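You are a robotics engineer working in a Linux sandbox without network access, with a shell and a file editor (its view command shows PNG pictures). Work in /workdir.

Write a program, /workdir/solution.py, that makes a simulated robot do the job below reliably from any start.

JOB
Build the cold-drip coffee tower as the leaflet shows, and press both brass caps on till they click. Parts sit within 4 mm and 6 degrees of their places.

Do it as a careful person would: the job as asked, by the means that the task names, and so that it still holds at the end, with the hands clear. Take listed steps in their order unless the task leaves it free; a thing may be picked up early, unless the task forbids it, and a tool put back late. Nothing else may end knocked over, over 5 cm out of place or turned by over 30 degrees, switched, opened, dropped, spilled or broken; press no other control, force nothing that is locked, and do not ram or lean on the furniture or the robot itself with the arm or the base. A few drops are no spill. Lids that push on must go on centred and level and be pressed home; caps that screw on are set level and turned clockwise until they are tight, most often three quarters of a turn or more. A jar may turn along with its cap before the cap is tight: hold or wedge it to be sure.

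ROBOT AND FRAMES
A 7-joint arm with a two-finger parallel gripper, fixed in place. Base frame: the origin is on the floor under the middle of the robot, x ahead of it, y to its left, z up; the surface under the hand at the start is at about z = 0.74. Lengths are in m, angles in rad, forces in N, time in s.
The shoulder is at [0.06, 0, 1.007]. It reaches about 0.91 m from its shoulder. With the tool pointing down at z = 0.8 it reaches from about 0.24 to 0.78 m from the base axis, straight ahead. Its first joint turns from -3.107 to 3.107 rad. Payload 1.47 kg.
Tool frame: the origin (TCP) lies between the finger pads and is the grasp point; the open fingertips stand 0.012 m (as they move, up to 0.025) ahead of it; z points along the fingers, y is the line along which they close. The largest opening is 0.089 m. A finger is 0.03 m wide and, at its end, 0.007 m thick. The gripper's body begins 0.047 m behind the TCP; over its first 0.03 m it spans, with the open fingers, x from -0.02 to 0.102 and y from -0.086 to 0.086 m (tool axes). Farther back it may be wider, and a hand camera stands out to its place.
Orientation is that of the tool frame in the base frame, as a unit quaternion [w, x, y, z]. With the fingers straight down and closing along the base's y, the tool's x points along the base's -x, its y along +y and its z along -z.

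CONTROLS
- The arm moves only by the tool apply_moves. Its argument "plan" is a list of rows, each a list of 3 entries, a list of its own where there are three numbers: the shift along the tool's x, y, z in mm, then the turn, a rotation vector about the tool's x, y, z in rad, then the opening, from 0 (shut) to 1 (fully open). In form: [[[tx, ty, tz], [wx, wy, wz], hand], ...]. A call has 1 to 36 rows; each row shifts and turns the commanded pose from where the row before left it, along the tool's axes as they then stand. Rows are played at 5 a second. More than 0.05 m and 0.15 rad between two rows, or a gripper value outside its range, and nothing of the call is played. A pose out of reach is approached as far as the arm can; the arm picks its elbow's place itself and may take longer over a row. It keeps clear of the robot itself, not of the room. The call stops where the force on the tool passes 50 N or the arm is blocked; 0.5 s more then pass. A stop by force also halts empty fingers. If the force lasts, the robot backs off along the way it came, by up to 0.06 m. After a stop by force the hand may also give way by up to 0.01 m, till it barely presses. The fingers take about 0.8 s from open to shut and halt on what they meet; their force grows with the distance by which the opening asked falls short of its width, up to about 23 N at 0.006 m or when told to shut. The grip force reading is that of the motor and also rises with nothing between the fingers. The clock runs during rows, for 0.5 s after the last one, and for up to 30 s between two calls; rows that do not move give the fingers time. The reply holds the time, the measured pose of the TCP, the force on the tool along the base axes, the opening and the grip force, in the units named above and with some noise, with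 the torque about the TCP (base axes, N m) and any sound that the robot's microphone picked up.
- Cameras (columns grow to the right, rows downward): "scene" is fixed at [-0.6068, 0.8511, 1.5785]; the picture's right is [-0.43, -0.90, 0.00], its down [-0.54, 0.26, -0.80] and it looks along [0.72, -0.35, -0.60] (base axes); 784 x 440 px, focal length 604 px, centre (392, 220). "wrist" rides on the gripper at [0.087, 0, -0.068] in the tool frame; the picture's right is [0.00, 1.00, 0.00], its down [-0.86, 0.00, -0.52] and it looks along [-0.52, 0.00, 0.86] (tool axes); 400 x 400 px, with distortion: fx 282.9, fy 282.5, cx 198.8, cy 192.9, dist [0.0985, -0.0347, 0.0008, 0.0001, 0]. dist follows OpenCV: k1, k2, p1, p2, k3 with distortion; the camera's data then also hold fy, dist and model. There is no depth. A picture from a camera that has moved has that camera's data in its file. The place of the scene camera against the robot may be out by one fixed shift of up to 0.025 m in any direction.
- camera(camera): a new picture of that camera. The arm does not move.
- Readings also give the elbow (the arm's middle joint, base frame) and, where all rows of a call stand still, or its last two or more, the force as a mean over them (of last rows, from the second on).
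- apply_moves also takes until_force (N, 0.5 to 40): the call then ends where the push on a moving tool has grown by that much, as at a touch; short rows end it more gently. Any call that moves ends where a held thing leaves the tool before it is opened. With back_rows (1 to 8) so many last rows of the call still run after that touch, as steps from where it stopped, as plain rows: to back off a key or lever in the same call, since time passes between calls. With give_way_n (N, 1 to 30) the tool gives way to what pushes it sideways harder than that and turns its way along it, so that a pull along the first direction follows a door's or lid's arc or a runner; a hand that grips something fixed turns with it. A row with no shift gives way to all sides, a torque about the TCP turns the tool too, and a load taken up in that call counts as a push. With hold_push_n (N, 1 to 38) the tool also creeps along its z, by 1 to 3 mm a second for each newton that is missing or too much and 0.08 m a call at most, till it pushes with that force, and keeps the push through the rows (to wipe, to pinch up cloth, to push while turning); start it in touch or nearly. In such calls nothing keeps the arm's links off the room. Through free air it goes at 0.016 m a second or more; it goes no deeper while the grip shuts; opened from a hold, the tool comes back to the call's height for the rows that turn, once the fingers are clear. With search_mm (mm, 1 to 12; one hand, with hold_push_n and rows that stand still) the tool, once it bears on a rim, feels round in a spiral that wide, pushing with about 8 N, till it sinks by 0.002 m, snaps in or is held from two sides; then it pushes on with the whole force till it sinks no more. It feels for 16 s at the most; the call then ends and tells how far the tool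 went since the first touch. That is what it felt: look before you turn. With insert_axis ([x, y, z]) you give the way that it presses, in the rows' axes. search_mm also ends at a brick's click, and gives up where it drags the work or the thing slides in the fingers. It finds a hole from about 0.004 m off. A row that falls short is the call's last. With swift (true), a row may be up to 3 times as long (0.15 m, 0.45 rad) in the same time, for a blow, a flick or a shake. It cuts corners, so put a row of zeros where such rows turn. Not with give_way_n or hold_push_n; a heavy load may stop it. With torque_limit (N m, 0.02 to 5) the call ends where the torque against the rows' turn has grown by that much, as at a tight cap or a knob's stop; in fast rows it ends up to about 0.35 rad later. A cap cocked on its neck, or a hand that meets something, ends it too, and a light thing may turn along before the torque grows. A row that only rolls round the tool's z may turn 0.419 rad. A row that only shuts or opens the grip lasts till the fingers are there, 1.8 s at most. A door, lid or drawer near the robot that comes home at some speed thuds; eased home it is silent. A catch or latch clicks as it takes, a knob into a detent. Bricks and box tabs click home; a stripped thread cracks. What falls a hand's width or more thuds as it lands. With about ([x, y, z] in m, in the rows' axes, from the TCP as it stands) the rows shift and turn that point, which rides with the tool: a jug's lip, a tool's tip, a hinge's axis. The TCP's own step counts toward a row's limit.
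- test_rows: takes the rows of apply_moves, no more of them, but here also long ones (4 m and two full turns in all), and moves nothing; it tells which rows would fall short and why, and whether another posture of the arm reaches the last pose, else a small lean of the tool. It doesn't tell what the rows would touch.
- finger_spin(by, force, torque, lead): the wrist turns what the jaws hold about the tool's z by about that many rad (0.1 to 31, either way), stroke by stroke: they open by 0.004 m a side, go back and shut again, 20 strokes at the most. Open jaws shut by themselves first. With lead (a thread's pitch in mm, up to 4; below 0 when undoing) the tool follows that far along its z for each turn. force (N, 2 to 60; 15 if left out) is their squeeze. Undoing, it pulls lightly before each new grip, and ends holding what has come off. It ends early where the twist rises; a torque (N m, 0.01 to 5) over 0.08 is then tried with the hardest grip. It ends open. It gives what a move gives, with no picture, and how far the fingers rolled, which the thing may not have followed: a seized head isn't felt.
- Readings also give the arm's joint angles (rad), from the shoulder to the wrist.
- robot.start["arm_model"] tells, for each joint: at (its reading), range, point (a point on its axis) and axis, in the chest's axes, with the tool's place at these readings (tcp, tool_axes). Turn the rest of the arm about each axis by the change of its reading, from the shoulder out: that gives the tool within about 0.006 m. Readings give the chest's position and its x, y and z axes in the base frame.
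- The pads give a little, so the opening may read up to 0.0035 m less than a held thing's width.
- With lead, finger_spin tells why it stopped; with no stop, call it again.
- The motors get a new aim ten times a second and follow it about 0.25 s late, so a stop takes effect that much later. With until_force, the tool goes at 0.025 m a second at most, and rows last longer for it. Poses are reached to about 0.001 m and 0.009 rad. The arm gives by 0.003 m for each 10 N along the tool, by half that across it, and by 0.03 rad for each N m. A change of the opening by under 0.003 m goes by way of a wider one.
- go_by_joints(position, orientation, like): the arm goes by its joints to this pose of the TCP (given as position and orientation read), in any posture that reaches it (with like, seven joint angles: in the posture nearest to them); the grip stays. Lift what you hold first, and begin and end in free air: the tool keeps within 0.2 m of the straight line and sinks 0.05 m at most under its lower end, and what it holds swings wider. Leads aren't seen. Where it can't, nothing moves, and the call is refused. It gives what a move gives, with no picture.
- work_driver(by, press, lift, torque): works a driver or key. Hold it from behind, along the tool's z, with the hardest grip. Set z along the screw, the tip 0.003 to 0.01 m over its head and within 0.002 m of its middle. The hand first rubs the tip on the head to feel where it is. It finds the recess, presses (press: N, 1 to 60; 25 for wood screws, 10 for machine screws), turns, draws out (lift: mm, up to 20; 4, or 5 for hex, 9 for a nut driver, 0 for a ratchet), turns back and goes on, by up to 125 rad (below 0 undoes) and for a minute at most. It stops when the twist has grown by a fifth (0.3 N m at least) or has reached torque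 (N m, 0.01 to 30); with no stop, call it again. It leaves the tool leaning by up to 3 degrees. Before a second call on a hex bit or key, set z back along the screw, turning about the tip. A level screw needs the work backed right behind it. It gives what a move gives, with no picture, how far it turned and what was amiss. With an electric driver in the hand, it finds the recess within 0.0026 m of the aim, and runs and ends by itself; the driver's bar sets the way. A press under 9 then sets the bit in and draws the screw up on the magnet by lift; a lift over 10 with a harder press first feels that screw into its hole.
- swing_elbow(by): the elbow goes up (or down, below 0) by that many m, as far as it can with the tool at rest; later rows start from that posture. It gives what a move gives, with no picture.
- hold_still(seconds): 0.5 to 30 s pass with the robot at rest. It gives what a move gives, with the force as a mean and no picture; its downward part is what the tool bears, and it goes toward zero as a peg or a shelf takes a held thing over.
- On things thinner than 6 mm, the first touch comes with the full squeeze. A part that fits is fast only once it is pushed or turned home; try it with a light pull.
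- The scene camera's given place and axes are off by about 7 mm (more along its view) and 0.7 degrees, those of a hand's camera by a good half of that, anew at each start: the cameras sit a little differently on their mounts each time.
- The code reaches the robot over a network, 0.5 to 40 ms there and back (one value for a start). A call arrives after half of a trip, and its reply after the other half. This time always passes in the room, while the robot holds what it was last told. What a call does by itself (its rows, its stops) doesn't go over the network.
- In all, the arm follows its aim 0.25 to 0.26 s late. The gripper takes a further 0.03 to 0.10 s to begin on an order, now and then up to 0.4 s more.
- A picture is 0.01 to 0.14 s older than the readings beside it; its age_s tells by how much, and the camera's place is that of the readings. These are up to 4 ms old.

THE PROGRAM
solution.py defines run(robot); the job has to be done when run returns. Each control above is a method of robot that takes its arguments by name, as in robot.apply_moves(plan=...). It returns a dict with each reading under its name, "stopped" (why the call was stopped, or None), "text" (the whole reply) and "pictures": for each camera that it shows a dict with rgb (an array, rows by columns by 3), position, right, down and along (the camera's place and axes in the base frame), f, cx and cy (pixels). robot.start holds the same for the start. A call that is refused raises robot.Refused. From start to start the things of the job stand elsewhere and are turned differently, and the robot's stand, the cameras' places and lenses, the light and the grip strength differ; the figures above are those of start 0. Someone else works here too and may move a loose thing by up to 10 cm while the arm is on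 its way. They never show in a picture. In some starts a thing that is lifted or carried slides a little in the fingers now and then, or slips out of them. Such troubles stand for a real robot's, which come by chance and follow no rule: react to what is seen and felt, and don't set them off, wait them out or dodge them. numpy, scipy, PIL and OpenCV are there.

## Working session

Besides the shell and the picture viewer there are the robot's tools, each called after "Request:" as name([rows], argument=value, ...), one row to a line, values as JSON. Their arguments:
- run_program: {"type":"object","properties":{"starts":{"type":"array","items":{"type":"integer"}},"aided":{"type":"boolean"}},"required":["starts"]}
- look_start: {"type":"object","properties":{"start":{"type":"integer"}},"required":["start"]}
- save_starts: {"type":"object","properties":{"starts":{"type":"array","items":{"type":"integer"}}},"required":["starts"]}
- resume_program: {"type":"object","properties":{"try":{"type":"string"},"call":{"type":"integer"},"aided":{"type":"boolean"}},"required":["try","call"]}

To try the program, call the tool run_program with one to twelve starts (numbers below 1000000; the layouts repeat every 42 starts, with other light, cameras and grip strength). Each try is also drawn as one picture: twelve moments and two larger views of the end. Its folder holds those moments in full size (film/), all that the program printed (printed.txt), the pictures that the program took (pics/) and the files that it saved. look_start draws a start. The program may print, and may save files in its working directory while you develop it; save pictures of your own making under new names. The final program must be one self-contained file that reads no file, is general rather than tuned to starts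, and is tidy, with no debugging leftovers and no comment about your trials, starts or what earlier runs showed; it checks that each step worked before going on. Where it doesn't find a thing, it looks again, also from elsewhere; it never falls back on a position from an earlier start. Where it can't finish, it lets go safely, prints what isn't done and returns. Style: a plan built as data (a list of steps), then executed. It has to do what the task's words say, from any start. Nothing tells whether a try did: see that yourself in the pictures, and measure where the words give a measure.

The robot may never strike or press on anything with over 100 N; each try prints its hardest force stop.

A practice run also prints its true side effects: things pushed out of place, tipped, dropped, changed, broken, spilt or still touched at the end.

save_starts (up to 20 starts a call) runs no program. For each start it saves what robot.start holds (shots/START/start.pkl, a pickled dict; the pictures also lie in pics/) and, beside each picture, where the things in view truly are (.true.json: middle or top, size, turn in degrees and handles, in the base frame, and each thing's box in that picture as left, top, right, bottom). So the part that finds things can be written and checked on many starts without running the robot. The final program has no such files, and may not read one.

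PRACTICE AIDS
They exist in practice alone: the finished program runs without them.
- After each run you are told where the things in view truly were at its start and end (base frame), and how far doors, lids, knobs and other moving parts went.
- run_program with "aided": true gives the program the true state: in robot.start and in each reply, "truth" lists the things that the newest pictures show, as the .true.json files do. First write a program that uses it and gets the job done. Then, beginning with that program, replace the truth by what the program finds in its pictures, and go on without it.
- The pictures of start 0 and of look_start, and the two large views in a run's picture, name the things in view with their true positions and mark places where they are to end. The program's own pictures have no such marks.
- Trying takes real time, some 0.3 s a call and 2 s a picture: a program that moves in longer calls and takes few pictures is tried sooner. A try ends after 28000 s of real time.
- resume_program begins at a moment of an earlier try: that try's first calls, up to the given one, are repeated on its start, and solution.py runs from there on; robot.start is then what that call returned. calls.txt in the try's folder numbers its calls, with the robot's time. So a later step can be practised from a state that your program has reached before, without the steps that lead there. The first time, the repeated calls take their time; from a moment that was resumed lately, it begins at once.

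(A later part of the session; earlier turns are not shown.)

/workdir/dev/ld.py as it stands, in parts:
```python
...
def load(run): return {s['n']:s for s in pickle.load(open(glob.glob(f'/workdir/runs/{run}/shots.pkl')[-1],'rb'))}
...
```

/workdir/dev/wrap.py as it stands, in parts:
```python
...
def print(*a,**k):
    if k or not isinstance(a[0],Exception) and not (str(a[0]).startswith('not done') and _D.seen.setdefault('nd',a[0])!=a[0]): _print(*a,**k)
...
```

Request:
run_program(starts=[2032,2033,2034,2035,2036,2037,2038,2039,2040,2041,2063,2072], aided=false)

```text
start 2032: the program ran to its end; ended at 599 s after 322 calls; force stops 0; side effects: none; picture: runs/031_start2032/film.png
truly, at the start (base frame, m): tower base middle [0.431, 0.55, 0.764], turned -142.0 degrees; coffee beaker middle [0.213, 0.539, 0.781], turned -30.0 degrees; dark post middle [0.504, 0.237, 0.809], turned -38.0 degrees; pale post middle [0.566, 0.315, 0.8], turned -38.0 degrees; dark post middle [0.535, 0.276, 0.809], turned -38.0 degrees; pale post middle [0.597, 0.355, 0.8], turned -38.0 degrees; dark shelf middle [0.308, 0.692, 0.759], turned -53.0 degrees; pale shelf middle [0.382, 0.747, 0.759], turned -53.0 degrees; grounds cup middle [0.282, 0.484, 0.769], turned -37.0 degrees; mesh filter middle [0.328, 0.417, 0.756], turned -54.0 degrees; drip ring middle [0.401, 0.345, 0.75], turned -159.0 degrees; brass dripper middle [0.633, 0.468, 0.76], turned -73.0 degrees; water flask middle [0.51, 0.38, 0.779], turned -45.0 degrees; flask lid middle [0.189, 0.657, 0.755], turned -102.0 degrees; brass cap middle [0.488, 0.468, 0.75], turned -79.0 degrees; brass cap middle [0.581, 0.231, 0.749], turned -21.0 degrees
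truly, at the end (base frame, m): tower base middle [0.431, 0.55, 0.764], turned -142.0 degrees; coffee beaker middle [0.431, 0.55, 0.798], turned -42.0 degrees; dark post middle [0.379, 0.509, 0.826], turned -10.0 degrees; pale post middle [0.483, 0.59, 0.916], turned -10.0 degrees; dark post middle [0.483, 0.59, 0.826], turned -11.0 degrees; pale post middle [0.379, 0.509, 0.916], turned -29.0 degrees; dark shelf middle [0.431, 0.55, 0.859], turned -142.0 degrees; pale shelf middle [0.431, 0.549, 0.951], turned -142.0 degrees; grounds cup middle [0.432, 0.549, 0.874], turned -49.0 degrees; drip ring middle [0.432, 0.55, 0.903], turned -151.0 degrees; brass dripper middle [0.431, 0.55, 0.955], turned -75.0 degrees; water flask middle [0.43, 0.55, 0.998], turned -47.0 degrees; flask lid middle [0.43, 0.55, 1.042], turned -54.0 degrees; brass cap middle [0.379, 0.509, 0.966], turned 9.0 degrees; brass cap middle [0.483, 0.59, 0.966], turned -4.0 degrees

start 2033: the program ran to its end; ended at 514 s after 295 calls; force stops 0; side effects: none; picture: runs/031_start2033/film.png
truly, at the start (base frame, m): tower base middle [0.297, 0.47, 0.764], turned -46.0 degrees; coffee beaker middle [0.126, 0.545, 0.781], turned 136.0 degrees; dark post middle [0.437, 0.316, 0.809], turned -44.0 degrees; pale post middle [0.507, 0.388, 0.8], turned -44.0 degrees; dark post middle [0.472, 0.352, 0.809], turned -44.0 degrees; pale post middle [0.541, 0.424, 0.8], turned -44.0 degrees; dark shelf middle [0.15, 0.68, 0.759], turned -58.0 degrees; pale shelf middle [0.228, 0.729, 0.759], turned -58.0 degrees; grounds cup middle [0.143, 0.409, 0.769], turned -53.0 degrees; mesh filter middle [0.178, 0.308, 0.756], turned -13.0 degrees; drip ring middle [0.238, 0.384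, 0.75], turned -134.0 degrees; brass dripper middle [0.398, 0.568, 0.76], turned -101.0 degrees; water flask middle [0.321, 0.623, 0.779], turned -39.0 degrees; flask lid middle [0.072, 0.619, 0.755], turned -52.0 degrees; brass cap middle [0.277, 0.268, 0.75], turned 154.0 degrees; brass cap middle [0.348, 0.287, 0.75], turned 124.0 degrees
truly, at the end (base frame, m): tower base middle [0.297, 0.47, 0.764], turned -46.0 degrees; coffee beaker middle [0.296, 0.47, 0.798], turned 120.0 degrees; dark post middle [0.342, 0.422, 0.826], turned -30.0 degrees; pale post middle [0.251, 0.518, 0.916], turned -30.0 degrees; dark post middle [0.251, 0.518, 0.826], turned -9.0 degrees; pale post middle [0.342, 0.422, 0.916], turned -130.0 degrees; dark shelf middle [0.297, 0.47, 0.859], turned 134.0 degrees; pale shelf middle [0.296, 0.469, 0.951], turned -47.0 degrees; grounds cup middle [0.297, 0.47, 0.874], turned -69.0 degrees; drip ring middle [0.297, 0.471, 0.903], turned 99.0 degrees; brass dripper middle [0.295, 0.47, 0.955], turned -157.0 degrees; water flask middle [0.296, 0.47, 0.998], turned -65.0 degrees; flask lid middle [0.296, 0.471, 1.042], turned 2.0 degrees; brass cap middle [0.342, 0.422, 0.966], turned 167.0 degrees; brass cap middle [0.251, 0.518, 0.966], turned 157.0 degrees

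start 2034: the program ran to its end; ended at 600 s after 323 calls; force stops 0; side effects: none; picture: runs/031_start2034/film.png
truly, at the start (base frame, m): tower base middle [0.379, 0.531, 0.764], turned -39.0 degrees; coffee beaker middle [0.205, 0.369, 0.781], turned 47.0 degrees; dark post middle [0.507, 0.301, 0.809], turned -46.0 degrees; pale post middle [0.578, 0.37, 0.8], turned -46.0 degrees; dark post middle [0.543, 0.336, 0.809], turned -46.0 degrees; pale post middle [0.614, 0.405, 0.8], turned -46.0 degrees; dark shelf middle [0.206, 0.664, 0.759], turned -52.0 degrees; pale shelf middle [0.279, 0.721, 0.759], turned -52.0 degrees; grounds cup middle [0.197, 0.509, 0.769], turned 162.0 degrees; mesh filter middle [0.268, 0.427, 0.756], turned -90.0 degrees; drip ring middle [0.319, 0.329, 0.75], turned -120.0 degrees; brass dripper middle [0.402, 0.216, 0.76], turned -146.0 degrees; water flask middle [0.56, 0.486, 0.779], turned -32.0 degrees; flask lid middle [0.029, 0.567, 0.755], turned -143.0 degrees; brass cap middle [0.422, 0.336, 0.75], turned -7.0 degrees; brass cap middle [0.507, 0.41, 0.75], turned -166.0 degrees
truly, at the end (base frame, m): tower base middle [0.379, 0.531, 0.764], turned -39.0 degrees; coffee beaker middle [0.38, 0.533, 0.798], turned 38.0 degrees; pale post middle [0.328, 0.573, 0.916], turned -41.0 degrees; dark post middle [0.328, 0.573, 0.826], turned -14.0 degrees; dark shelf middle [0.38, 0.531, 0.859], turned 141.0 degrees; pale shelf middle [0.379, 0.531, 0.951], turned 141.0 degrees; grounds cup middle [0.379, 0.532, 0.874], turned 152.0 degrees; drip ring middle [0.38, 0.532, 0.903], turned -109.0 degrees; brass dripper middle [0.379, 0.531, 0.955], turned -115.0 degrees; water flask middle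 [0.379, 0.53, 0.998], turned 109.0 degrees; flask lid middle [0.378, 0.531, 1.042], turned -71.0 degrees; brass cap middle [0.328, 0.573, 0.966], turned -16.0 degrees

start 2035: the program ran to its end; ended at 532 s after 297 calls; force stops 0; side effects: none; picture: runs/031_start2035/film.png
truly, at the start (base frame, m): tower base middle [0.32, 0.419, 0.764], turned -36.0 degrees; coffee beaker middle [0.12, 0.445, 0.781], turned -45.0 degrees; dark post middle [0.484, 0.23, 0.809], turned -45.0 degrees; pale post middle [0.555, 0.301, 0.8], turned -45.0 degrees; dark post middle [0.52, 0.265, 0.809], turned -45.0 degrees; pale post middle [0.59, 0.336, 0.8], turned -45.0 degrees; dark shelf middle [0.187, 0.569, 0.759], turned -45.0 degrees; pale shelf middle [0.321, 0.616, 0.758], turned -42.0 degrees; grounds cup middle [0.199, 0.323, 0.769], turned 34.0 degrees; mesh filter middle [0.498, 0.345, 0.756], turned 27.0 degrees; drip ring middle [0.417, 0.158, 0.75], turned 34.0 degrees; brass dripper middle [0.451, 0.457, 0.76], turned -117.0 degrees; water flask middle [0.365, 0.237, 0.779], turned 126.0 degrees; flask lid middle [0.069, 0.535, 0.755], turned -165.0 degrees; brass cap middle [0.277, 0.298, 0.75], turned 67.0 degrees; brass cap middle [0.674, 0.369, 0.749], turned 107.0 degrees
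truly, at the end (base frame, m): tower base middle [0.32, 0.419, 0.764], turned -36.0 degrees; coffee beaker middle [0.319, 0.419, 0.798], turned -70.0 degrees; dark post middle [0.373, 0.38, 0.826], turned -21.0 degrees; pale post middle [0.373, 0.38, 0.916], turned -21.0 degrees; dark post middle [0.266, 0.458, 0.826], turned -11.0 degrees; pale post middle [0.266, 0.458, 0.916], turned -11.0 degrees; dark shelf middle [0.32, 0.419, 0.859], turned 144.0 degrees; pale shelf middle [0.32, 0.419, 0.951], turned 144.0 degrees; grounds cup middle [0.321, 0.419, 0.874], turned -11.0 degrees; drip ring middle [0.321, 0.419, 0.903], turned 28.0 degrees; brass dripper middle [0.32, 0.418, 0.955], turned -13.0 degrees; water flask middle [0.32, 0.418, 0.998], turned 141.0 degrees; flask lid middle [0.321, 0.418, 1.042], turned -141.0 degrees; brass cap middle [0.266, 0.458, 0.966], turned -148.0 degrees; brass cap middle [0.373, 0.38, 0.966], turned -9.0 degrees

start 2036: the program ran to its end; ended at 505 s after 296 calls; force stops 0; side effects: none; picture: runs/031_start2036/film.png
truly, at the start (base frame, m): tower base middle [0.338, 0.507, 0.764], turned -46.0 degrees; coffee beaker middle [0.124, 0.532, 0.781], turned -67.0 degrees; dark post middle [0.429, 0.247, 0.809], turned -50.0 degrees; pale post middle [0.505, 0.312, 0.8], turned -50.0 degrees; dark post middle [0.467, 0.28, 0.809], turned -50.0 degrees; pale post middle [0.543, 0.345, 0.8], turned -50.0 degrees; dark shelf middle [0.171, 0.639, 0.759], turned -45.0 degrees; pale shelf middle [0.236, 0.704, 0.759], turned -45.0 degrees; grounds cup middle [0.152, 0.445, 0.769], turned -41.0 degrees; mesh filter middle [0.234, 0.396, 0.756], turned 23.0 degrees; drip ring middle [0.426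, 0.357, 0.75], turned 13.0 degrees; brass dripper middle [0.668, 0.491, 0.758], turned 108.0 degrees; water flask middle [0.486, 0.542, 0.779], turned -100.0 degrees; flask lid middle [0.069, 0.612, 0.755], turned -22.0 degrees; brass cap middle [0.345, 0.262, 0.75], turned -49.0 degrees; brass cap middle [0.316, 0.365, 0.75], turned 159.0 degrees
truly, at the end (base frame, m): tower base middle [0.338, 0.507, 0.764], turned -46.0 degrees; coffee beaker middle [0.337, 0.508, 0.798], turned -84.0 degrees; dark post middle [0.383, 0.459, 0.826], turned -26.0 degrees; pale post middle [0.383, 0.459, 0.916], turned -36.0 degrees; dark post middle [0.292, 0.555, 0.826], turned -16.0 degrees; pale post middle [0.292, 0.555, 0.916], turned -26.0 degrees; dark shelf middle [0.338, 0.507, 0.859], turned -47.0 degrees; pale shelf middle [0.337, 0.507, 0.951], turned 133.0 degrees; grounds cup middle [0.338, 0.507, 0.874], turned -58.0 degrees; drip ring middle [0.338, 0.507, 0.903], turned 26.0 degrees; brass dripper middle [0.337, 0.507, 0.955], turned 131.0 degrees; water flask middle [0.338, 0.507, 0.998], turned -86.0 degrees; flask lid middle [0.339, 0.508, 1.042], turned 1.0 degrees; brass cap middle [0.292, 0.555, 0.966], turned -26.0 degrees; brass cap middle [0.383, 0.459, 0.966], turned -158.0 degrees

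start 2037: the program ran to its end; ended at 680 s after 355 calls; force stops 0; side effects: none; picture: runs/031_start2037/film.png
truly, at the start (base frame, m): tower base middle [0.343, 0.576, 0.764], turned -45.0 degrees; coffee beaker middle [0.097, 0.571, 0.781], turned -33.0 degrees; dark post middle [0.462, 0.361, 0.809], turned -51.0 degrees; pale post middle [0.539, 0.424, 0.8], turned -51.0 degrees; dark post middle [0.501, 0.393, 0.809], turned -51.0 degrees; pale post middle [0.578, 0.456, 0.8], turned -51.0 degrees; dark shelf middle [0.175, 0.699, 0.759], turned -45.0 degrees; pale shelf middle [0.24, 0.764, 0.759], turned -45.0 degrees; grounds cup middle [0.284, 0.437, 0.769], turned -44.0 degrees; mesh filter middle [0.212, 0.494, 0.756], turned -74.0 degrees; drip ring middle [0.414, 0.424, 0.75], turned -112.0 degrees; brass dripper middle [0.406, 0.665, 0.76], turned 12.0 degrees; water flask middle [0.387, 0.309, 0.779], turned 16.0 degrees; flask lid middle [0.037, 0.649, 0.755], turned 47.0 degrees; brass cap middle [0.282, 0.345, 0.75], turned 171.0 degrees; brass cap middle [0.471, 0.48, 0.75], turned 26.0 degrees
truly, at the end (base frame, m): tower base middle [0.343, 0.576, 0.764], turned -45.0 degrees; coffee beaker middle [0.343, 0.578, 0.798], turned -38.0 degrees; dark post middle [0.39, 0.529, 0.826], turned -26.0 degrees; pale post middle [0.297, 0.623, 0.916], turned -25.0 degrees; dark post middle [0.296, 0.623, 0.826], turned 5.0 degrees; pale post middle [0.39, 0.529, 0.916], turned -146.0 degrees; dark shelf middle [0.343, 0.577, 0.859], turned -45.0 degrees; pale shelf middle [0.343, 0.576, 0.951], turned -45.0 degrees; grounds cup middle [0.344, 0.577, 0.874], turned -79.0 degrees; drip ring middle [0.343, 0.576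, 0.903], turned -98.0 degrees; brass dripper middle [0.343, 0.576, 0.955], turned -173.0 degrees; water flask middle [0.343, 0.577, 0.998], turned 41.0 degrees; flask lid middle [0.343, 0.576, 1.042], turned 112.0 degrees; brass cap middle [0.297, 0.623, 0.966], turned -164.0 degrees; brass cap middle [0.39, 0.529, 0.966], turned 121.0 degrees

start 2038: the program ran to its end; ended at 676 s after 341 calls; force stops 0; side effects: none; picture: runs/031_start2038/film.png
truly, at the start (base frame, m): tower base middle [0.414, 0.435, 0.764], turned -45.0 degrees; coffee beaker middle [0.209, 0.433, 0.781], turned -44.0 degrees; dark post middle [0.565, 0.238, 0.809], turned -50.0 degrees; pale post middle [0.641, 0.303, 0.8], turned -50.0 degrees; dark post middle [0.603, 0.27, 0.809], turned -50.0 degrees; pale post middle [0.679, 0.335, 0.8], turned -50.0 degrees; dark shelf middle [0.22, 0.562, 0.759], turned 133.0 degrees; pale shelf middle [0.402, 0.612, 0.757], turned -49.0 degrees; grounds cup middle [0.416, 0.281, 0.769], turned 146.0 degrees; mesh filter middle [0.314, 0.327, 0.756], turned -109.0 degrees; drip ring middle [0.451, 0.182, 0.75], turned 100.0 degrees; brass dripper middle [0.518, 0.491, 0.76], turned -2.0 degrees; water flask middle [0.589, 0.387, 0.779], turned -137.0 degrees; flask lid middle [0.099, 0.483, 0.755], turned -72.0 degrees; brass cap middle [0.275, 0.404, 0.75], turned 33.0 degrees; brass cap middle [0.496, 0.296, 0.75], turned -100.0 degrees
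truly, at the end (base frame, m): tower base middle [0.414, 0.435, 0.764], turned -45.0 degrees; coffee beaker middle [0.414, 0.436, 0.798], turned -69.0 degrees; dark post middle [0.46, 0.388, 0.826], turned -35.0 degrees; pale post middle [0.367, 0.481, 0.916], turned -54.0 degrees; dark post middle [0.367, 0.482, 0.826], turned -24.0 degrees; pale post middle [0.461, 0.388, 0.916], turned -164.0 degrees; dark shelf middle [0.413, 0.436, 0.859], turned -45.0 degrees; pale shelf middle [0.414, 0.434, 0.951], turned 135.0 degrees; grounds cup middle [0.413, 0.436, 0.874], turned 171.0 degrees; drip ring middle [0.413, 0.437, 0.903], turned 125.0 degrees; brass dripper middle [0.413, 0.434, 0.955], turned 43.0 degrees; water flask middle [0.413, 0.434, 0.998], turned -31.0 degrees; flask lid middle [0.414, 0.434, 1.042], turned -36.0 degrees; brass cap middle [0.367, 0.481, 0.966], turned -1.0 degrees; brass cap middle [0.461, 0.388, 0.966], turned -25.0 degrees
the pale shelf is not where it was

start 2039: the program ran to its end; ended at 620 s after 334 calls; force stops 0; side effects: none; picture: runs/031_start2039/film.png
truly, at the start (base frame, m): tower base middle [0.343, 0.506, 0.764], turned -45.0 degrees; coffee beaker middle [0.148, 0.566, 0.781], turned -36.0 degrees; dark post middle [0.512, 0.339, 0.809], turned -57.0 degrees; pale post middle [0.596, 0.394, 0.8], turned -57.0 degrees; dark post middle [0.554, 0.366, 0.809], turned -57.0 degrees; pale post middle [0.637, 0.421, 0.8], turned -57.0 degrees; dark shelf middle [0.183, 0.656, 0.759], turned -42.0 degrees; pale shelf middle [0.244, 0.724, 0.759], turned -42.0 degrees; grounds cup middle [0.187, 0.448, 0.769], turned -111.0 degrees; mesh filter middle [0.239, 0.294, 0.756], turned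 134.0 degrees; drip ring middle [0.425, 0.576, 0.75], turned -154.0 degrees; brass dripper middle [0.365, 0.244, 0.76], turned -70.0 degrees; water flask middle [0.373, 0.646, 0.779], turned -134.0 degrees; flask lid middle [0.082, 0.613, 0.755], turned 50.0 degrees; brass cap middle [0.3, 0.369, 0.75], turned 69.0 degrees; brass cap middle [0.342, 0.334, 0.75], turned 13.0 degrees
truly, at the end (base frame, m): tower base middle [0.343, 0.506, 0.764], turned -45.0 degrees; coffee beaker middle [0.343, 0.505, 0.798], turned -52.0 degrees; dark post middle [0.39, 0.459, 0.826], turned -42.0 degrees; pale post middle [0.297, 0.552, 0.916], turned -62.0 degrees; dark post middle [0.296, 0.552, 0.826], turned -31.0 degrees; pale post middle [0.39, 0.459, 0.916], turned -42.0 degrees; dark shelf middle [0.342, 0.505, 0.859], turned -45.0 degrees; pale shelf middle [0.342, 0.506, 0.951], turned 135.0 degrees; grounds cup middle [0.342, 0.506, 0.874], turned -126.0 degrees; drip ring middle [0.342, 0.506, 0.903], turned -89.0 degrees; brass dripper middle [0.342, 0.506, 0.955], turned -46.0 degrees; water flask middle [0.342, 0.507, 0.998], turned 81.0 degrees; flask lid middle [0.342, 0.506, 1.042], turned 64.0 degrees; brass cap middle [0.39, 0.459, 0.966], turned 124.0 degrees; brass cap middle [0.297, 0.552, 0.966], turned 48.0 degrees

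start 2040: the program ran to its end; ended at 549 s after 317 calls; force stops 0; side effects: none; picture: runs/031_start2040/film.png
truly, at the start (base frame, m): tower base middle [0.304, 0.521, 0.764], turned 59.0 degrees; coffee beaker middle [0.081, 0.498, 0.781], turned -44.0 degrees; dark post middle [0.477, 0.364, 0.809], turned -55.0 degrees; pale post middle [0.559, 0.422, 0.8], turned -55.0 degrees; dark post middle [0.518, 0.393, 0.809], turned -55.0 degrees; pale post middle [0.6, 0.451, 0.8], turned -55.0 degrees; dark shelf middle [0.122, 0.625, 0.759], turned -49.0 degrees; pale shelf middle [0.154, 0.701, 0.759], turned -48.0 degrees; grounds cup middle [0.17, 0.409, 0.769], turned 124.0 degrees; mesh filter middle [0.429, 0.311, 0.756], turned -45.0 degrees; drip ring middle [0.272, 0.3, 0.75], turned -139.0 degrees; brass dripper middle [0.374, 0.361, 0.76], turned -172.0 degrees; water flask middle [0.462, 0.476, 0.779], turned -8.0 degrees; flask lid middle [-0.022, 0.592, 0.755], turned -69.0 degrees; brass cap middle [0.217, 0.267, 0.75], turned -177.0 degrees; brass cap middle [0.29, 0.209, 0.75], turned -161.0 degrees
truly, at the end (base frame, m): tower base middle [0.304, 0.521, 0.764], turned 59.0 degrees; coffee beaker middle [0.304, 0.521, 0.798], turned -65.0 degrees; dark post middle [0.27, 0.465, 0.826], turned -26.0 degrees; pale post middle [0.338, 0.578, 0.916], turned -26.0 degrees; dark post middle [0.338, 0.578, 0.826], turned 24.0 degrees; pale post middle [0.27, 0.465, 0.916], turned -156.0 degrees; dark shelf middle [0.303, 0.522, 0.859], turned -121.0 degrees; pale shelf middle [0.304, 0.521, 0.951], turned 59.0 degrees; grounds cup middle [0.304, 0.522, 0.874], turned 113.0 degrees; drip ring middle [0.304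, 0.522, 0.903], turned -121.0 degrees; brass dripper middle [0.304, 0.521, 0.955], turned -143.0 degrees; water flask middle [0.303, 0.521, 0.998], turned 81.0 degrees; flask lid middle [0.303, 0.522, 1.042], turned -37.0 degrees; brass cap middle [0.338, 0.578, 0.966], turned -168.0 degrees; brass cap middle [0.27, 0.465, 0.966], turned -132.0 degrees
the flask lid is not where it was

start 2041: the program ran to its end; ended at 697 s after 367 calls; force stops 0; side effects: none; picture: runs/031_start2041/film.png
truly, at the start (base frame, m): tower base middle [0.292, 0.533, 0.764], turned -40.0 degrees; coffee beaker middle [0.388, 0.627, 0.781], turned 151.0 degrees; dark post middle [0.465, 0.313, 0.809], turned -45.0 degrees; pale post middle [0.536, 0.383, 0.8], turned -45.0 degrees; dark post middle [0.501, 0.348, 0.809], turned -45.0 degrees; pale post middle [0.572, 0.418, 0.8], turned -45.0 degrees; dark shelf middle [0.172, 0.702, 0.759], turned -46.0 degrees; pale shelf middle [0.238, 0.765, 0.759], turned -46.0 degrees; grounds cup middle [0.104, 0.568, 0.769], turned -104.0 degrees; mesh filter middle [0.165, 0.477, 0.756], turned -91.0 degrees; drip ring middle [0.328, 0.351, 0.75], turned 125.0 degrees; brass dripper middle [0.464, 0.427, 0.76], turned -19.0 degrees; water flask middle [0.473, 0.567, 0.779], turned 135.0 degrees; flask lid middle [0.004, 0.626, 0.755], turned 126.0 degrees; brass cap middle [0.182, 0.398, 0.75], turned 66.0 degrees; brass cap middle [0.433, 0.265, 0.75], turned 35.0 degrees
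truly, at the end (base frame, m): tower base middle [0.292, 0.533, 0.764], turned -40.0 degrees; coffee beaker middle [0.291, 0.532, 0.798], turned 92.0 degrees; pale post middle [0.241, 0.575, 0.916], turned -35.0 degrees; dark post middle [0.241, 0.575, 0.826], turned -15.0 degrees; dark shelf middle [0.292, 0.533, 0.859], turned -39.0 degrees; pale shelf middle [0.292, 0.533, 0.951], turned -40.0 degrees; grounds cup middle [0.293, 0.534, 0.874], turned -100.0 degrees; brass dripper middle [0.292, 0.533, 0.955], turned 1.0 degrees; water flask middle [0.292, 0.533, 0.998], turned 36.0 degrees; flask lid middle [0.292, 0.532, 1.042], turned -166.0 degrees; brass cap middle [0.241, 0.575, 0.966], turned 45.0 degrees
the arm was stopped on its way: stopped in row 7: the held thing left the tool; the commanded pose is now the measured one
the flask lid is not where it was

start 2063: the program ran to its end; ended at 529 s after 295 calls; force stops 0; side effects: none; picture: runs/031_start2063/film.png
truly, at the start (base frame, m): tower base middle [0.494, 0.502, 0.764], turned -61.0 degrees; coffee beaker middle [0.225, 0.533, 0.781], turned -132.0 degrees; dark post middle [0.567, 0.208, 0.809], turned -43.0 degrees; pale post middle [0.634, 0.282, 0.8], turned -43.0 degrees; dark post middle [0.6, 0.245, 0.809], turned -43.0 degrees; pale post middle [0.668, 0.318, 0.8], turned -43.0 degrees; dark shelf middle [0.3, 0.626, 0.759], turned -53.0 degrees; pale shelf middle [0.373, 0.682, 0.759], turned -53.0 degrees; grounds cup middle [0.282, 0.428, 0.769], turned -41.0 degrees; mesh filter middle [0.431, 0.336, 0.756], turned 165.0 degrees; drip ring middle [0.436, 0.207, 0.75], turned -111.0 degrees; brass dripper middle [0.387, 0.422, 0.76], turned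 155.0 degrees; water flask middle [0.607, 0.364, 0.779], turned -55.0 degrees; flask lid middle [0.174, 0.468, 0.755], turned 39.0 degrees; brass cap middle [0.524, 0.319, 0.75], turned 126.0 degrees; brass cap middle [0.471, 0.277, 0.75], turned 0.0 degrees
truly, at the end (base frame, m): tower base middle [0.494, 0.502, 0.764], turned -61.0 degrees; coffee beaker middle [0.495, 0.502, 0.798], turned -103.0 degrees; dark post middle [0.526, 0.444, 0.826], turned 6.0 degrees; pale post middle [0.462, 0.559, 0.916], turned -23.0 degrees; dark post middle [0.462, 0.559, 0.826], turned 26.0 degrees; pale post middle [0.526, 0.444, 0.916], turned -128.0 degrees; dark shelf middle [0.494, 0.501, 0.859], turned 119.0 degrees; pale shelf middle [0.493, 0.502, 0.951], turned -61.0 degrees; grounds cup middle [0.494, 0.501, 0.874], turned -52.0 degrees; drip ring middle [0.494, 0.501, 0.903], turned -98.0 degrees; brass dripper middle [0.493, 0.501, 0.955], turned 113.0 degrees; water flask middle [0.494, 0.5, 0.998], turned 61.0 degrees; flask lid middle [0.493, 0.5, 1.042], turned 38.0 degrees; brass cap middle [0.526, 0.444, 0.966], turned -155.0 degrees; brass cap middle [0.462, 0.559, 0.966], turned 27.0 degrees

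start 2072: the program ran to its end; ended at 1293 s after 572 calls; force stops 1, the hardest at 52 N; side effects: none; picture: runs/031_start2072/film.png
truly, at the start (base frame, m): tower base middle [0.303, 0.498, 0.764], turned -138.0 degrees; coffee beaker middle [0.153, 0.584, 0.781], turned 72.0 degrees; dark post middle [0.456, 0.317, 0.809], turned -41.0 degrees; pale post middle [0.522, 0.392, 0.8], turned -41.0 degrees; dark post middle [0.489, 0.354, 0.809], turned -41.0 degrees; pale post middle [0.555, 0.429, 0.8], turned -41.0 degrees; dark shelf middle [0.18, 0.7, 0.759], turned -42.0 degrees; pale shelf middle [0.317, 0.718, 0.756], turned 136.0 degrees; grounds cup middle [0.15, 0.431, 0.769], turned -11.0 degrees; mesh filter middle [0.278, 0.283, 0.756], turned 13.0 degrees; drip ring middle [0.44, 0.444, 0.75], turned -33.0 degrees; brass dripper middle [0.645, 0.527, 0.758], turned -123.0 degrees; water flask middle [0.499, 0.529, 0.779], turned -116.0 degrees; flask lid middle [0.032, 0.632, 0.755], turned -158.0 degrees; brass cap middle [0.412, 0.575, 0.75], turned 13.0 degrees; brass cap middle [0.385, 0.278, 0.75], turned -72.0 degrees
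truly, at the end (base frame, m): tower base middle [0.303, 0.498, 0.764], turned -138.0 degrees; coffee beaker middle [0.303, 0.498, 0.799], turned 52.0 degrees; dark post middle [0.254, 0.454, 0.826], turned -16.0 degrees; pale post middle [0.254, 0.454, 0.917], turned -15.0 degrees; dark post middle [0.352, 0.542, 0.826], turned -17.0 degrees; pale post middle [0.352, 0.543, 0.916], turned -15.0 degrees; dark shelf middle [0.303, 0.498, 0.859], turned 43.0 degrees; pale shelf middle [0.303, 0.498, 0.951], turned 42.0 degrees; grounds cup middle [0.303, 0.498, 0.874], turned -8.0 degrees; drip ring middle [0.303, 0.498, 0.903], turned -19.0 degrees; brass dripper middle [0.645, 0.527, 0.758], turned -123.0 degrees; water flask middle [0.499, 0.529, 0.779], turned -116.0 degrees; flask lid middle [0.032, 0.632, 0.755], turned -158.0 degrees; brass cap middle [0.352, 0.543, 0.966], turned 57.0 degrees; brass cap middle [0.277, 0.457, 0.776], turned -149.0 degrees
the dark post has slipped off the pads
the arm was stopped on its way: stopped in row 16: the held thing left the tool; the commanded pose is now the measured one
the arm was stopped on its way: stopped in row 28: the arm was blocked (hand on something outside); the commanded pose is now the measured one
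the brass cap will not go onto its seat
the brass cap can't be reached
the brass cap can't be reached
the brass cap can't be reached
the brass cap can't be reached
the brass cap can't be reached
the brass cap can't be reached
the brass cap can't be reached
the brass cap can't be reached
the brass cap can't be reached
the brass cap can't be reached
the brass cap can't be reached
the brass cap can't be reached
not done: fit brass cap
not done: press brass cap
not done: fit dripper
not done: fit water flask
not done: fit flask lid
```

```bash
cd /workdir && cp -r src src_v031; cat > dev/picsof.py <<'E'
import sys,glob,json,numpy as np,cv2
np.set_printoptions(suppress=True,linewidth=200)
def pics(run):
    L=[l.split() for l in open(f'/workdir/runs/{run}/calls.txt')]; cams=[(int(l[0]),float(l[1])) for l in L if l[-1]=='camera']; out=[]
    for (c,t),f in zip(cams,sorted(glob.glob(f'/workdir/runs/{run}/pics/*_wrist.json'))[1:]):
        j=json.load(open(f)); r,dn,al=(np.array(j[k]) for k in('right','down','along'))
        x=-.856*dn-.517*al; z=-.517*dn+.856*al; out.append(dict(c=c,t=t,f=f[:-4]+'png',p=np.array(j['position'])-.0866*x+.0682*z,R=np.c_[x,r,z],j=j))
    return out
def show(P,calls,cols=5,size=280,out='/workdir/v/a.png'):
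    ims=[]
    for s in P:
        if s['c'] in calls:
            im=cv2.resize(cv2.imread(s['f']),(size,size),interpolation=cv2.INTER_AREA); cv2.putText(im,f"{s['c']} {s['t']:.0f}s",(4,18),0,.6,(0,0,255),2); ims.append(im)
    while len(ims)%cols: ims.append(ims[0]*0)
    cv2.imwrite(out,np.vstack([np.hstack(ims[k:k+cols]) for k in range(0,len(ims),cols)]))
if __name__=='__main__':
    print('; '.join(f"{s['c']} {s['t']:.0f}s "+','.join(str(int(v)) for v in s['p']*1000) for s in pics(sys.argv[1]) if float(sys.argv[2])<=s['t']<=float(sys.argv[3])))
E
python dev/picsof.py 031_start2072 130 860; grep -vE "apply_moves$|camera$" runs/031_start2072/calls.txt | head -12 | tr '\n' ';'
```

```text
51 134s 347,363,873; 53 159s 153,582,872; 56 163s 152,582,820; 61 170s 300,496,875; 69 182s 303,496,890; 71 186s 490,353,914; 74 192s 489,353,841; 79 199s 352,541,910; 87 213s 352,541,910; 95 226s 350,540,930; 97 231s 456,316,914; 100 236s 455,314,840; 111 255s 122,570,940; 114 259s 160,574,978; 116 263s 117,539,980; 118 267s 85,580,979; 120 276s 89,576,961; 122 279s 116,535,960; 124 283s 152,574,961; 126 296s 152,574,961; 129 300s 487,289,981; 131 303s 429,295,980; 133 307s 435,348,979; 135 313s 121,569,904; 138 318s 121,569,832; 143 325s 255,453,910; 151 338s 254,451,929; 153 345s 181,698,831; 156 349s 181,697,780; 161 359s 303,497,929; 169 371s 303,497,931; 171 376s 148,431,847; 174 380s 150,429,795; 179 387s 302,498,950; 187 400s 304,496,954; 189 406s 277,281,839; 192 410s 278,282,789; 197 418s 303,494,965; 205 430s 301,494,968; 207 435s 440,440,828; 210 439s 437,440,776; 215 446s 301,492,952; 223 456s 303,494,983; 225 461s 556,429,894; 228 466s 555,427,832; 233 473s 353,539,1001; 241 487s 351,541,1011; 243 492s 522,390,895; 246 497s 521,388,832; 251 505s 254,450,1001; 259 518s 253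,452,1011; 261 524s 348,360,819; 264 529s 348,362,767; 269 536s 301,498,1011; 277 548s 304,495,1023; 279 552s 385,276,825; 282 556s 384,276,773; 290 568s 359,525,1079; 293 572s 301,571,1070; 295 576s 343,501,1071; 297 580s 427,501,1071; 299 611s 408,511,979; 301 615s 356,497,1016; 303 619s 338,551,997; 305 652s 136,542,1079; 307 655s 34,453,1080; 309 659s 45,489,1079; 311 664s 255,398,1079; 313 666s 435,399,1081; 315 669s 523,360,1079; 317 672s 437,244,1079; 319 675s 465,383,1078; 321 708s 320,445,994; 323 712s 263,426,995; 325 716s 242,480,994; 330 756s 421,577,906; 333 760s 453,506,1071; 335 763s 405,555,1070; 337 767s 341,578,1070; 339 780s 419,577,865; 342 786s 415,574,772; 347 793s 353,539,1014; 351 797s 351,540,1014; 355 801s 351,539,1014; 359 805s 352,540,1014; 363 809s 351,540,1014; 367 813s 351,540,1014; 371 818s 350,541,1015; 381 834s 363,333,825; 384 840s 317,389,1070; 386 844s 342,311,1072; 388 848s 425,292,1070; 390 855s 357,336,852; 392 860s 333,300,851
104 240.8 s hold_still;287 565.0 s hold_still;327 753.6 s hold_still;374 821.4 s hold_still;440 959.9 s hold_still;451 987.9 s hold_still;462 1014.5 s hold_still;473 1039.8 s hold_still;484 1065.9 s hold_still;495 1092.0 s hold_still;506 1119.3 s hold_still;517 1149.4 s hold_still;
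```

View /workdir/runs/031_start2072/film.png

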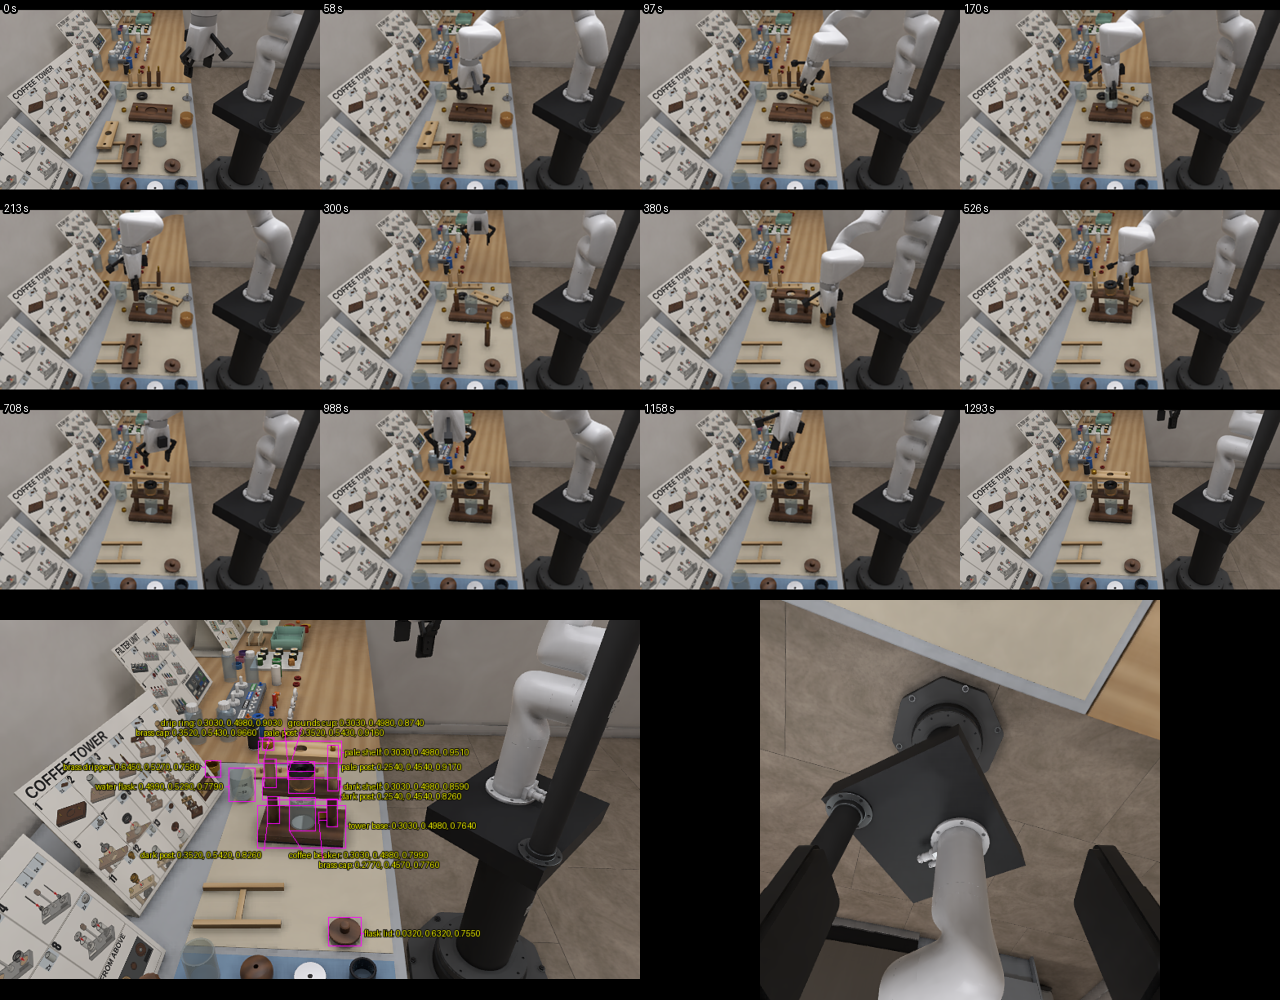

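```bash
cd /workdir && cat > solution.py <<'E'
def run(robot):
    print(robot.start["text"][:900])
E
python - <<'E'
import sys; sys.path.insert(0,'dev')
from picsof import *
P=pics('031_start2072'); show(P,(321,323,325,330,339,347,371,333),4,300)
for s in P:
    if s['c'] in(330,339): print(s['p'].round(3),s['R'].round(2).T.tolist())
E
```

```text
[0.421 0.578 0.906] [[0.93, 0.35, -0.1], [0.35, -0.94, -0.03], [-0.11, -0.0, -0.99]]
[0.42  0.578 0.866] [[0.93, 0.35, -0.1], [0.35, -0.94, -0.03], [-0.11, -0.01, -0.99]]
```

Request:
resume_program(try="031_start2072", call=326)

```text
start 2072: the program ran to its end; ended at 753 s after 0 calls; force stops 0; side effects: none; picture: runs/032_start2072/film.png
truly, at the start (base frame, m): tower base middle [0.303, 0.498, 0.764], turned -138.0 degrees; coffee beaker middle [0.153, 0.584, 0.781], turned 72.0 degrees; dark post middle [0.456, 0.317, 0.809], turned -41.0 degrees; pale post middle [0.522, 0.392, 0.8], turned -41.0 degrees; dark post middle [0.489, 0.354, 0.809], turned -41.0 degrees; pale post middle [0.555, 0.429, 0.8], turned -41.0 degrees; dark shelf middle [0.18, 0.7, 0.759], turned -42.0 degrees; pale shelf middle [0.317, 0.718, 0.756], turned 136.0 degrees; grounds cup middle [0.15, 0.431, 0.769], turned -11.0 degrees; mesh filter middle [0.278, 0.283, 0.756], turned 13.0 degrees; drip ring middle [0.44, 0.444, 0.75], turned -33.0 degrees; brass dripper middle [0.645, 0.527, 0.758], turned -123.0 degrees; water flask middle [0.499, 0.529, 0.779], turned -116.0 degrees; flask lid middle [0.032, 0.632, 0.755], turned -158.0 degrees; brass cap middle [0.412, 0.575, 0.75], turned 13.0 degrees; brass cap middle [0.385, 0.278, 0.75], turned -72.0 degrees
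truly, at the end (base frame, m): tower base middle [0.303, 0.498, 0.764], turned -138.0 degrees; coffee beaker middle [0.303, 0.498, 0.799], turned 52.0 degrees; dark post middle [0.254, 0.454, 0.826], turned -15.0 degrees; pale post middle [0.254, 0.454, 0.917], turned -18.0 degrees; dark post middle [0.352, 0.542, 0.826], turned -18.0 degrees; pale post middle [0.353, 0.544, 0.917], turned -17.0 degrees; dark shelf middle [0.303, 0.498, 0.86], turned 42.0 degrees; pale shelf middle [0.306, 0.501, 0.963], turned 43.0 degrees; grounds cup middle [0.304, 0.498, 0.875], turned -9.0 degrees; drip ring middle [0.305, 0.498, 0.904], turned -21.0 degrees; water flask middle [0.499, 0.529, 0.779], turned -116.0 degrees; flask lid middle [0.032, 0.632, 0.755], turned -158.0 degrees; brass cap middle [0.412, 0.575, 0.75], turned 13.0 degrees; brass cap middle [0.276, 0.457, 0.776], turned -149.0 degrees; coffee tower leaflet middle [0.516, 0.772, 0.873], turned -54.0 degrees; peg board middle [0.506, 0.373, 0.752], turned -41.0 degrees
time: 752.5
position: [0.4172, 0.5791, 0.8638]
orientation: [-0.005, 0.982, 0.179, -0.064]
contact_force: [-0.5, 0.7, -0.3]
mean force: [4.02, -0.54, 48.64]
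wrist_torque: [-0.1, -0.09, 0.0]
opening: 0.0887
gripper_force: 0.1
joint angles: [1.098, 1.002, -0.26, 0.826, 0.318, 1.426, 0.524]
elbow: [0.1977, 0.2367, 1.1222]
joints allow a turn about the tool's z of: [2.618, -3.84]
chest position: [-0.0003, 0.0001, 1.0069]
chest axes: [[1.0, 0.0001, 0.0002], [-0.0001, 1.0, -0.0001], [-0.0002, 0.0001, 1.0]]
stops so far: 1
stopped in row 28: the arm was blocked (hand on something outside); the commanded pose is now the measured one
```

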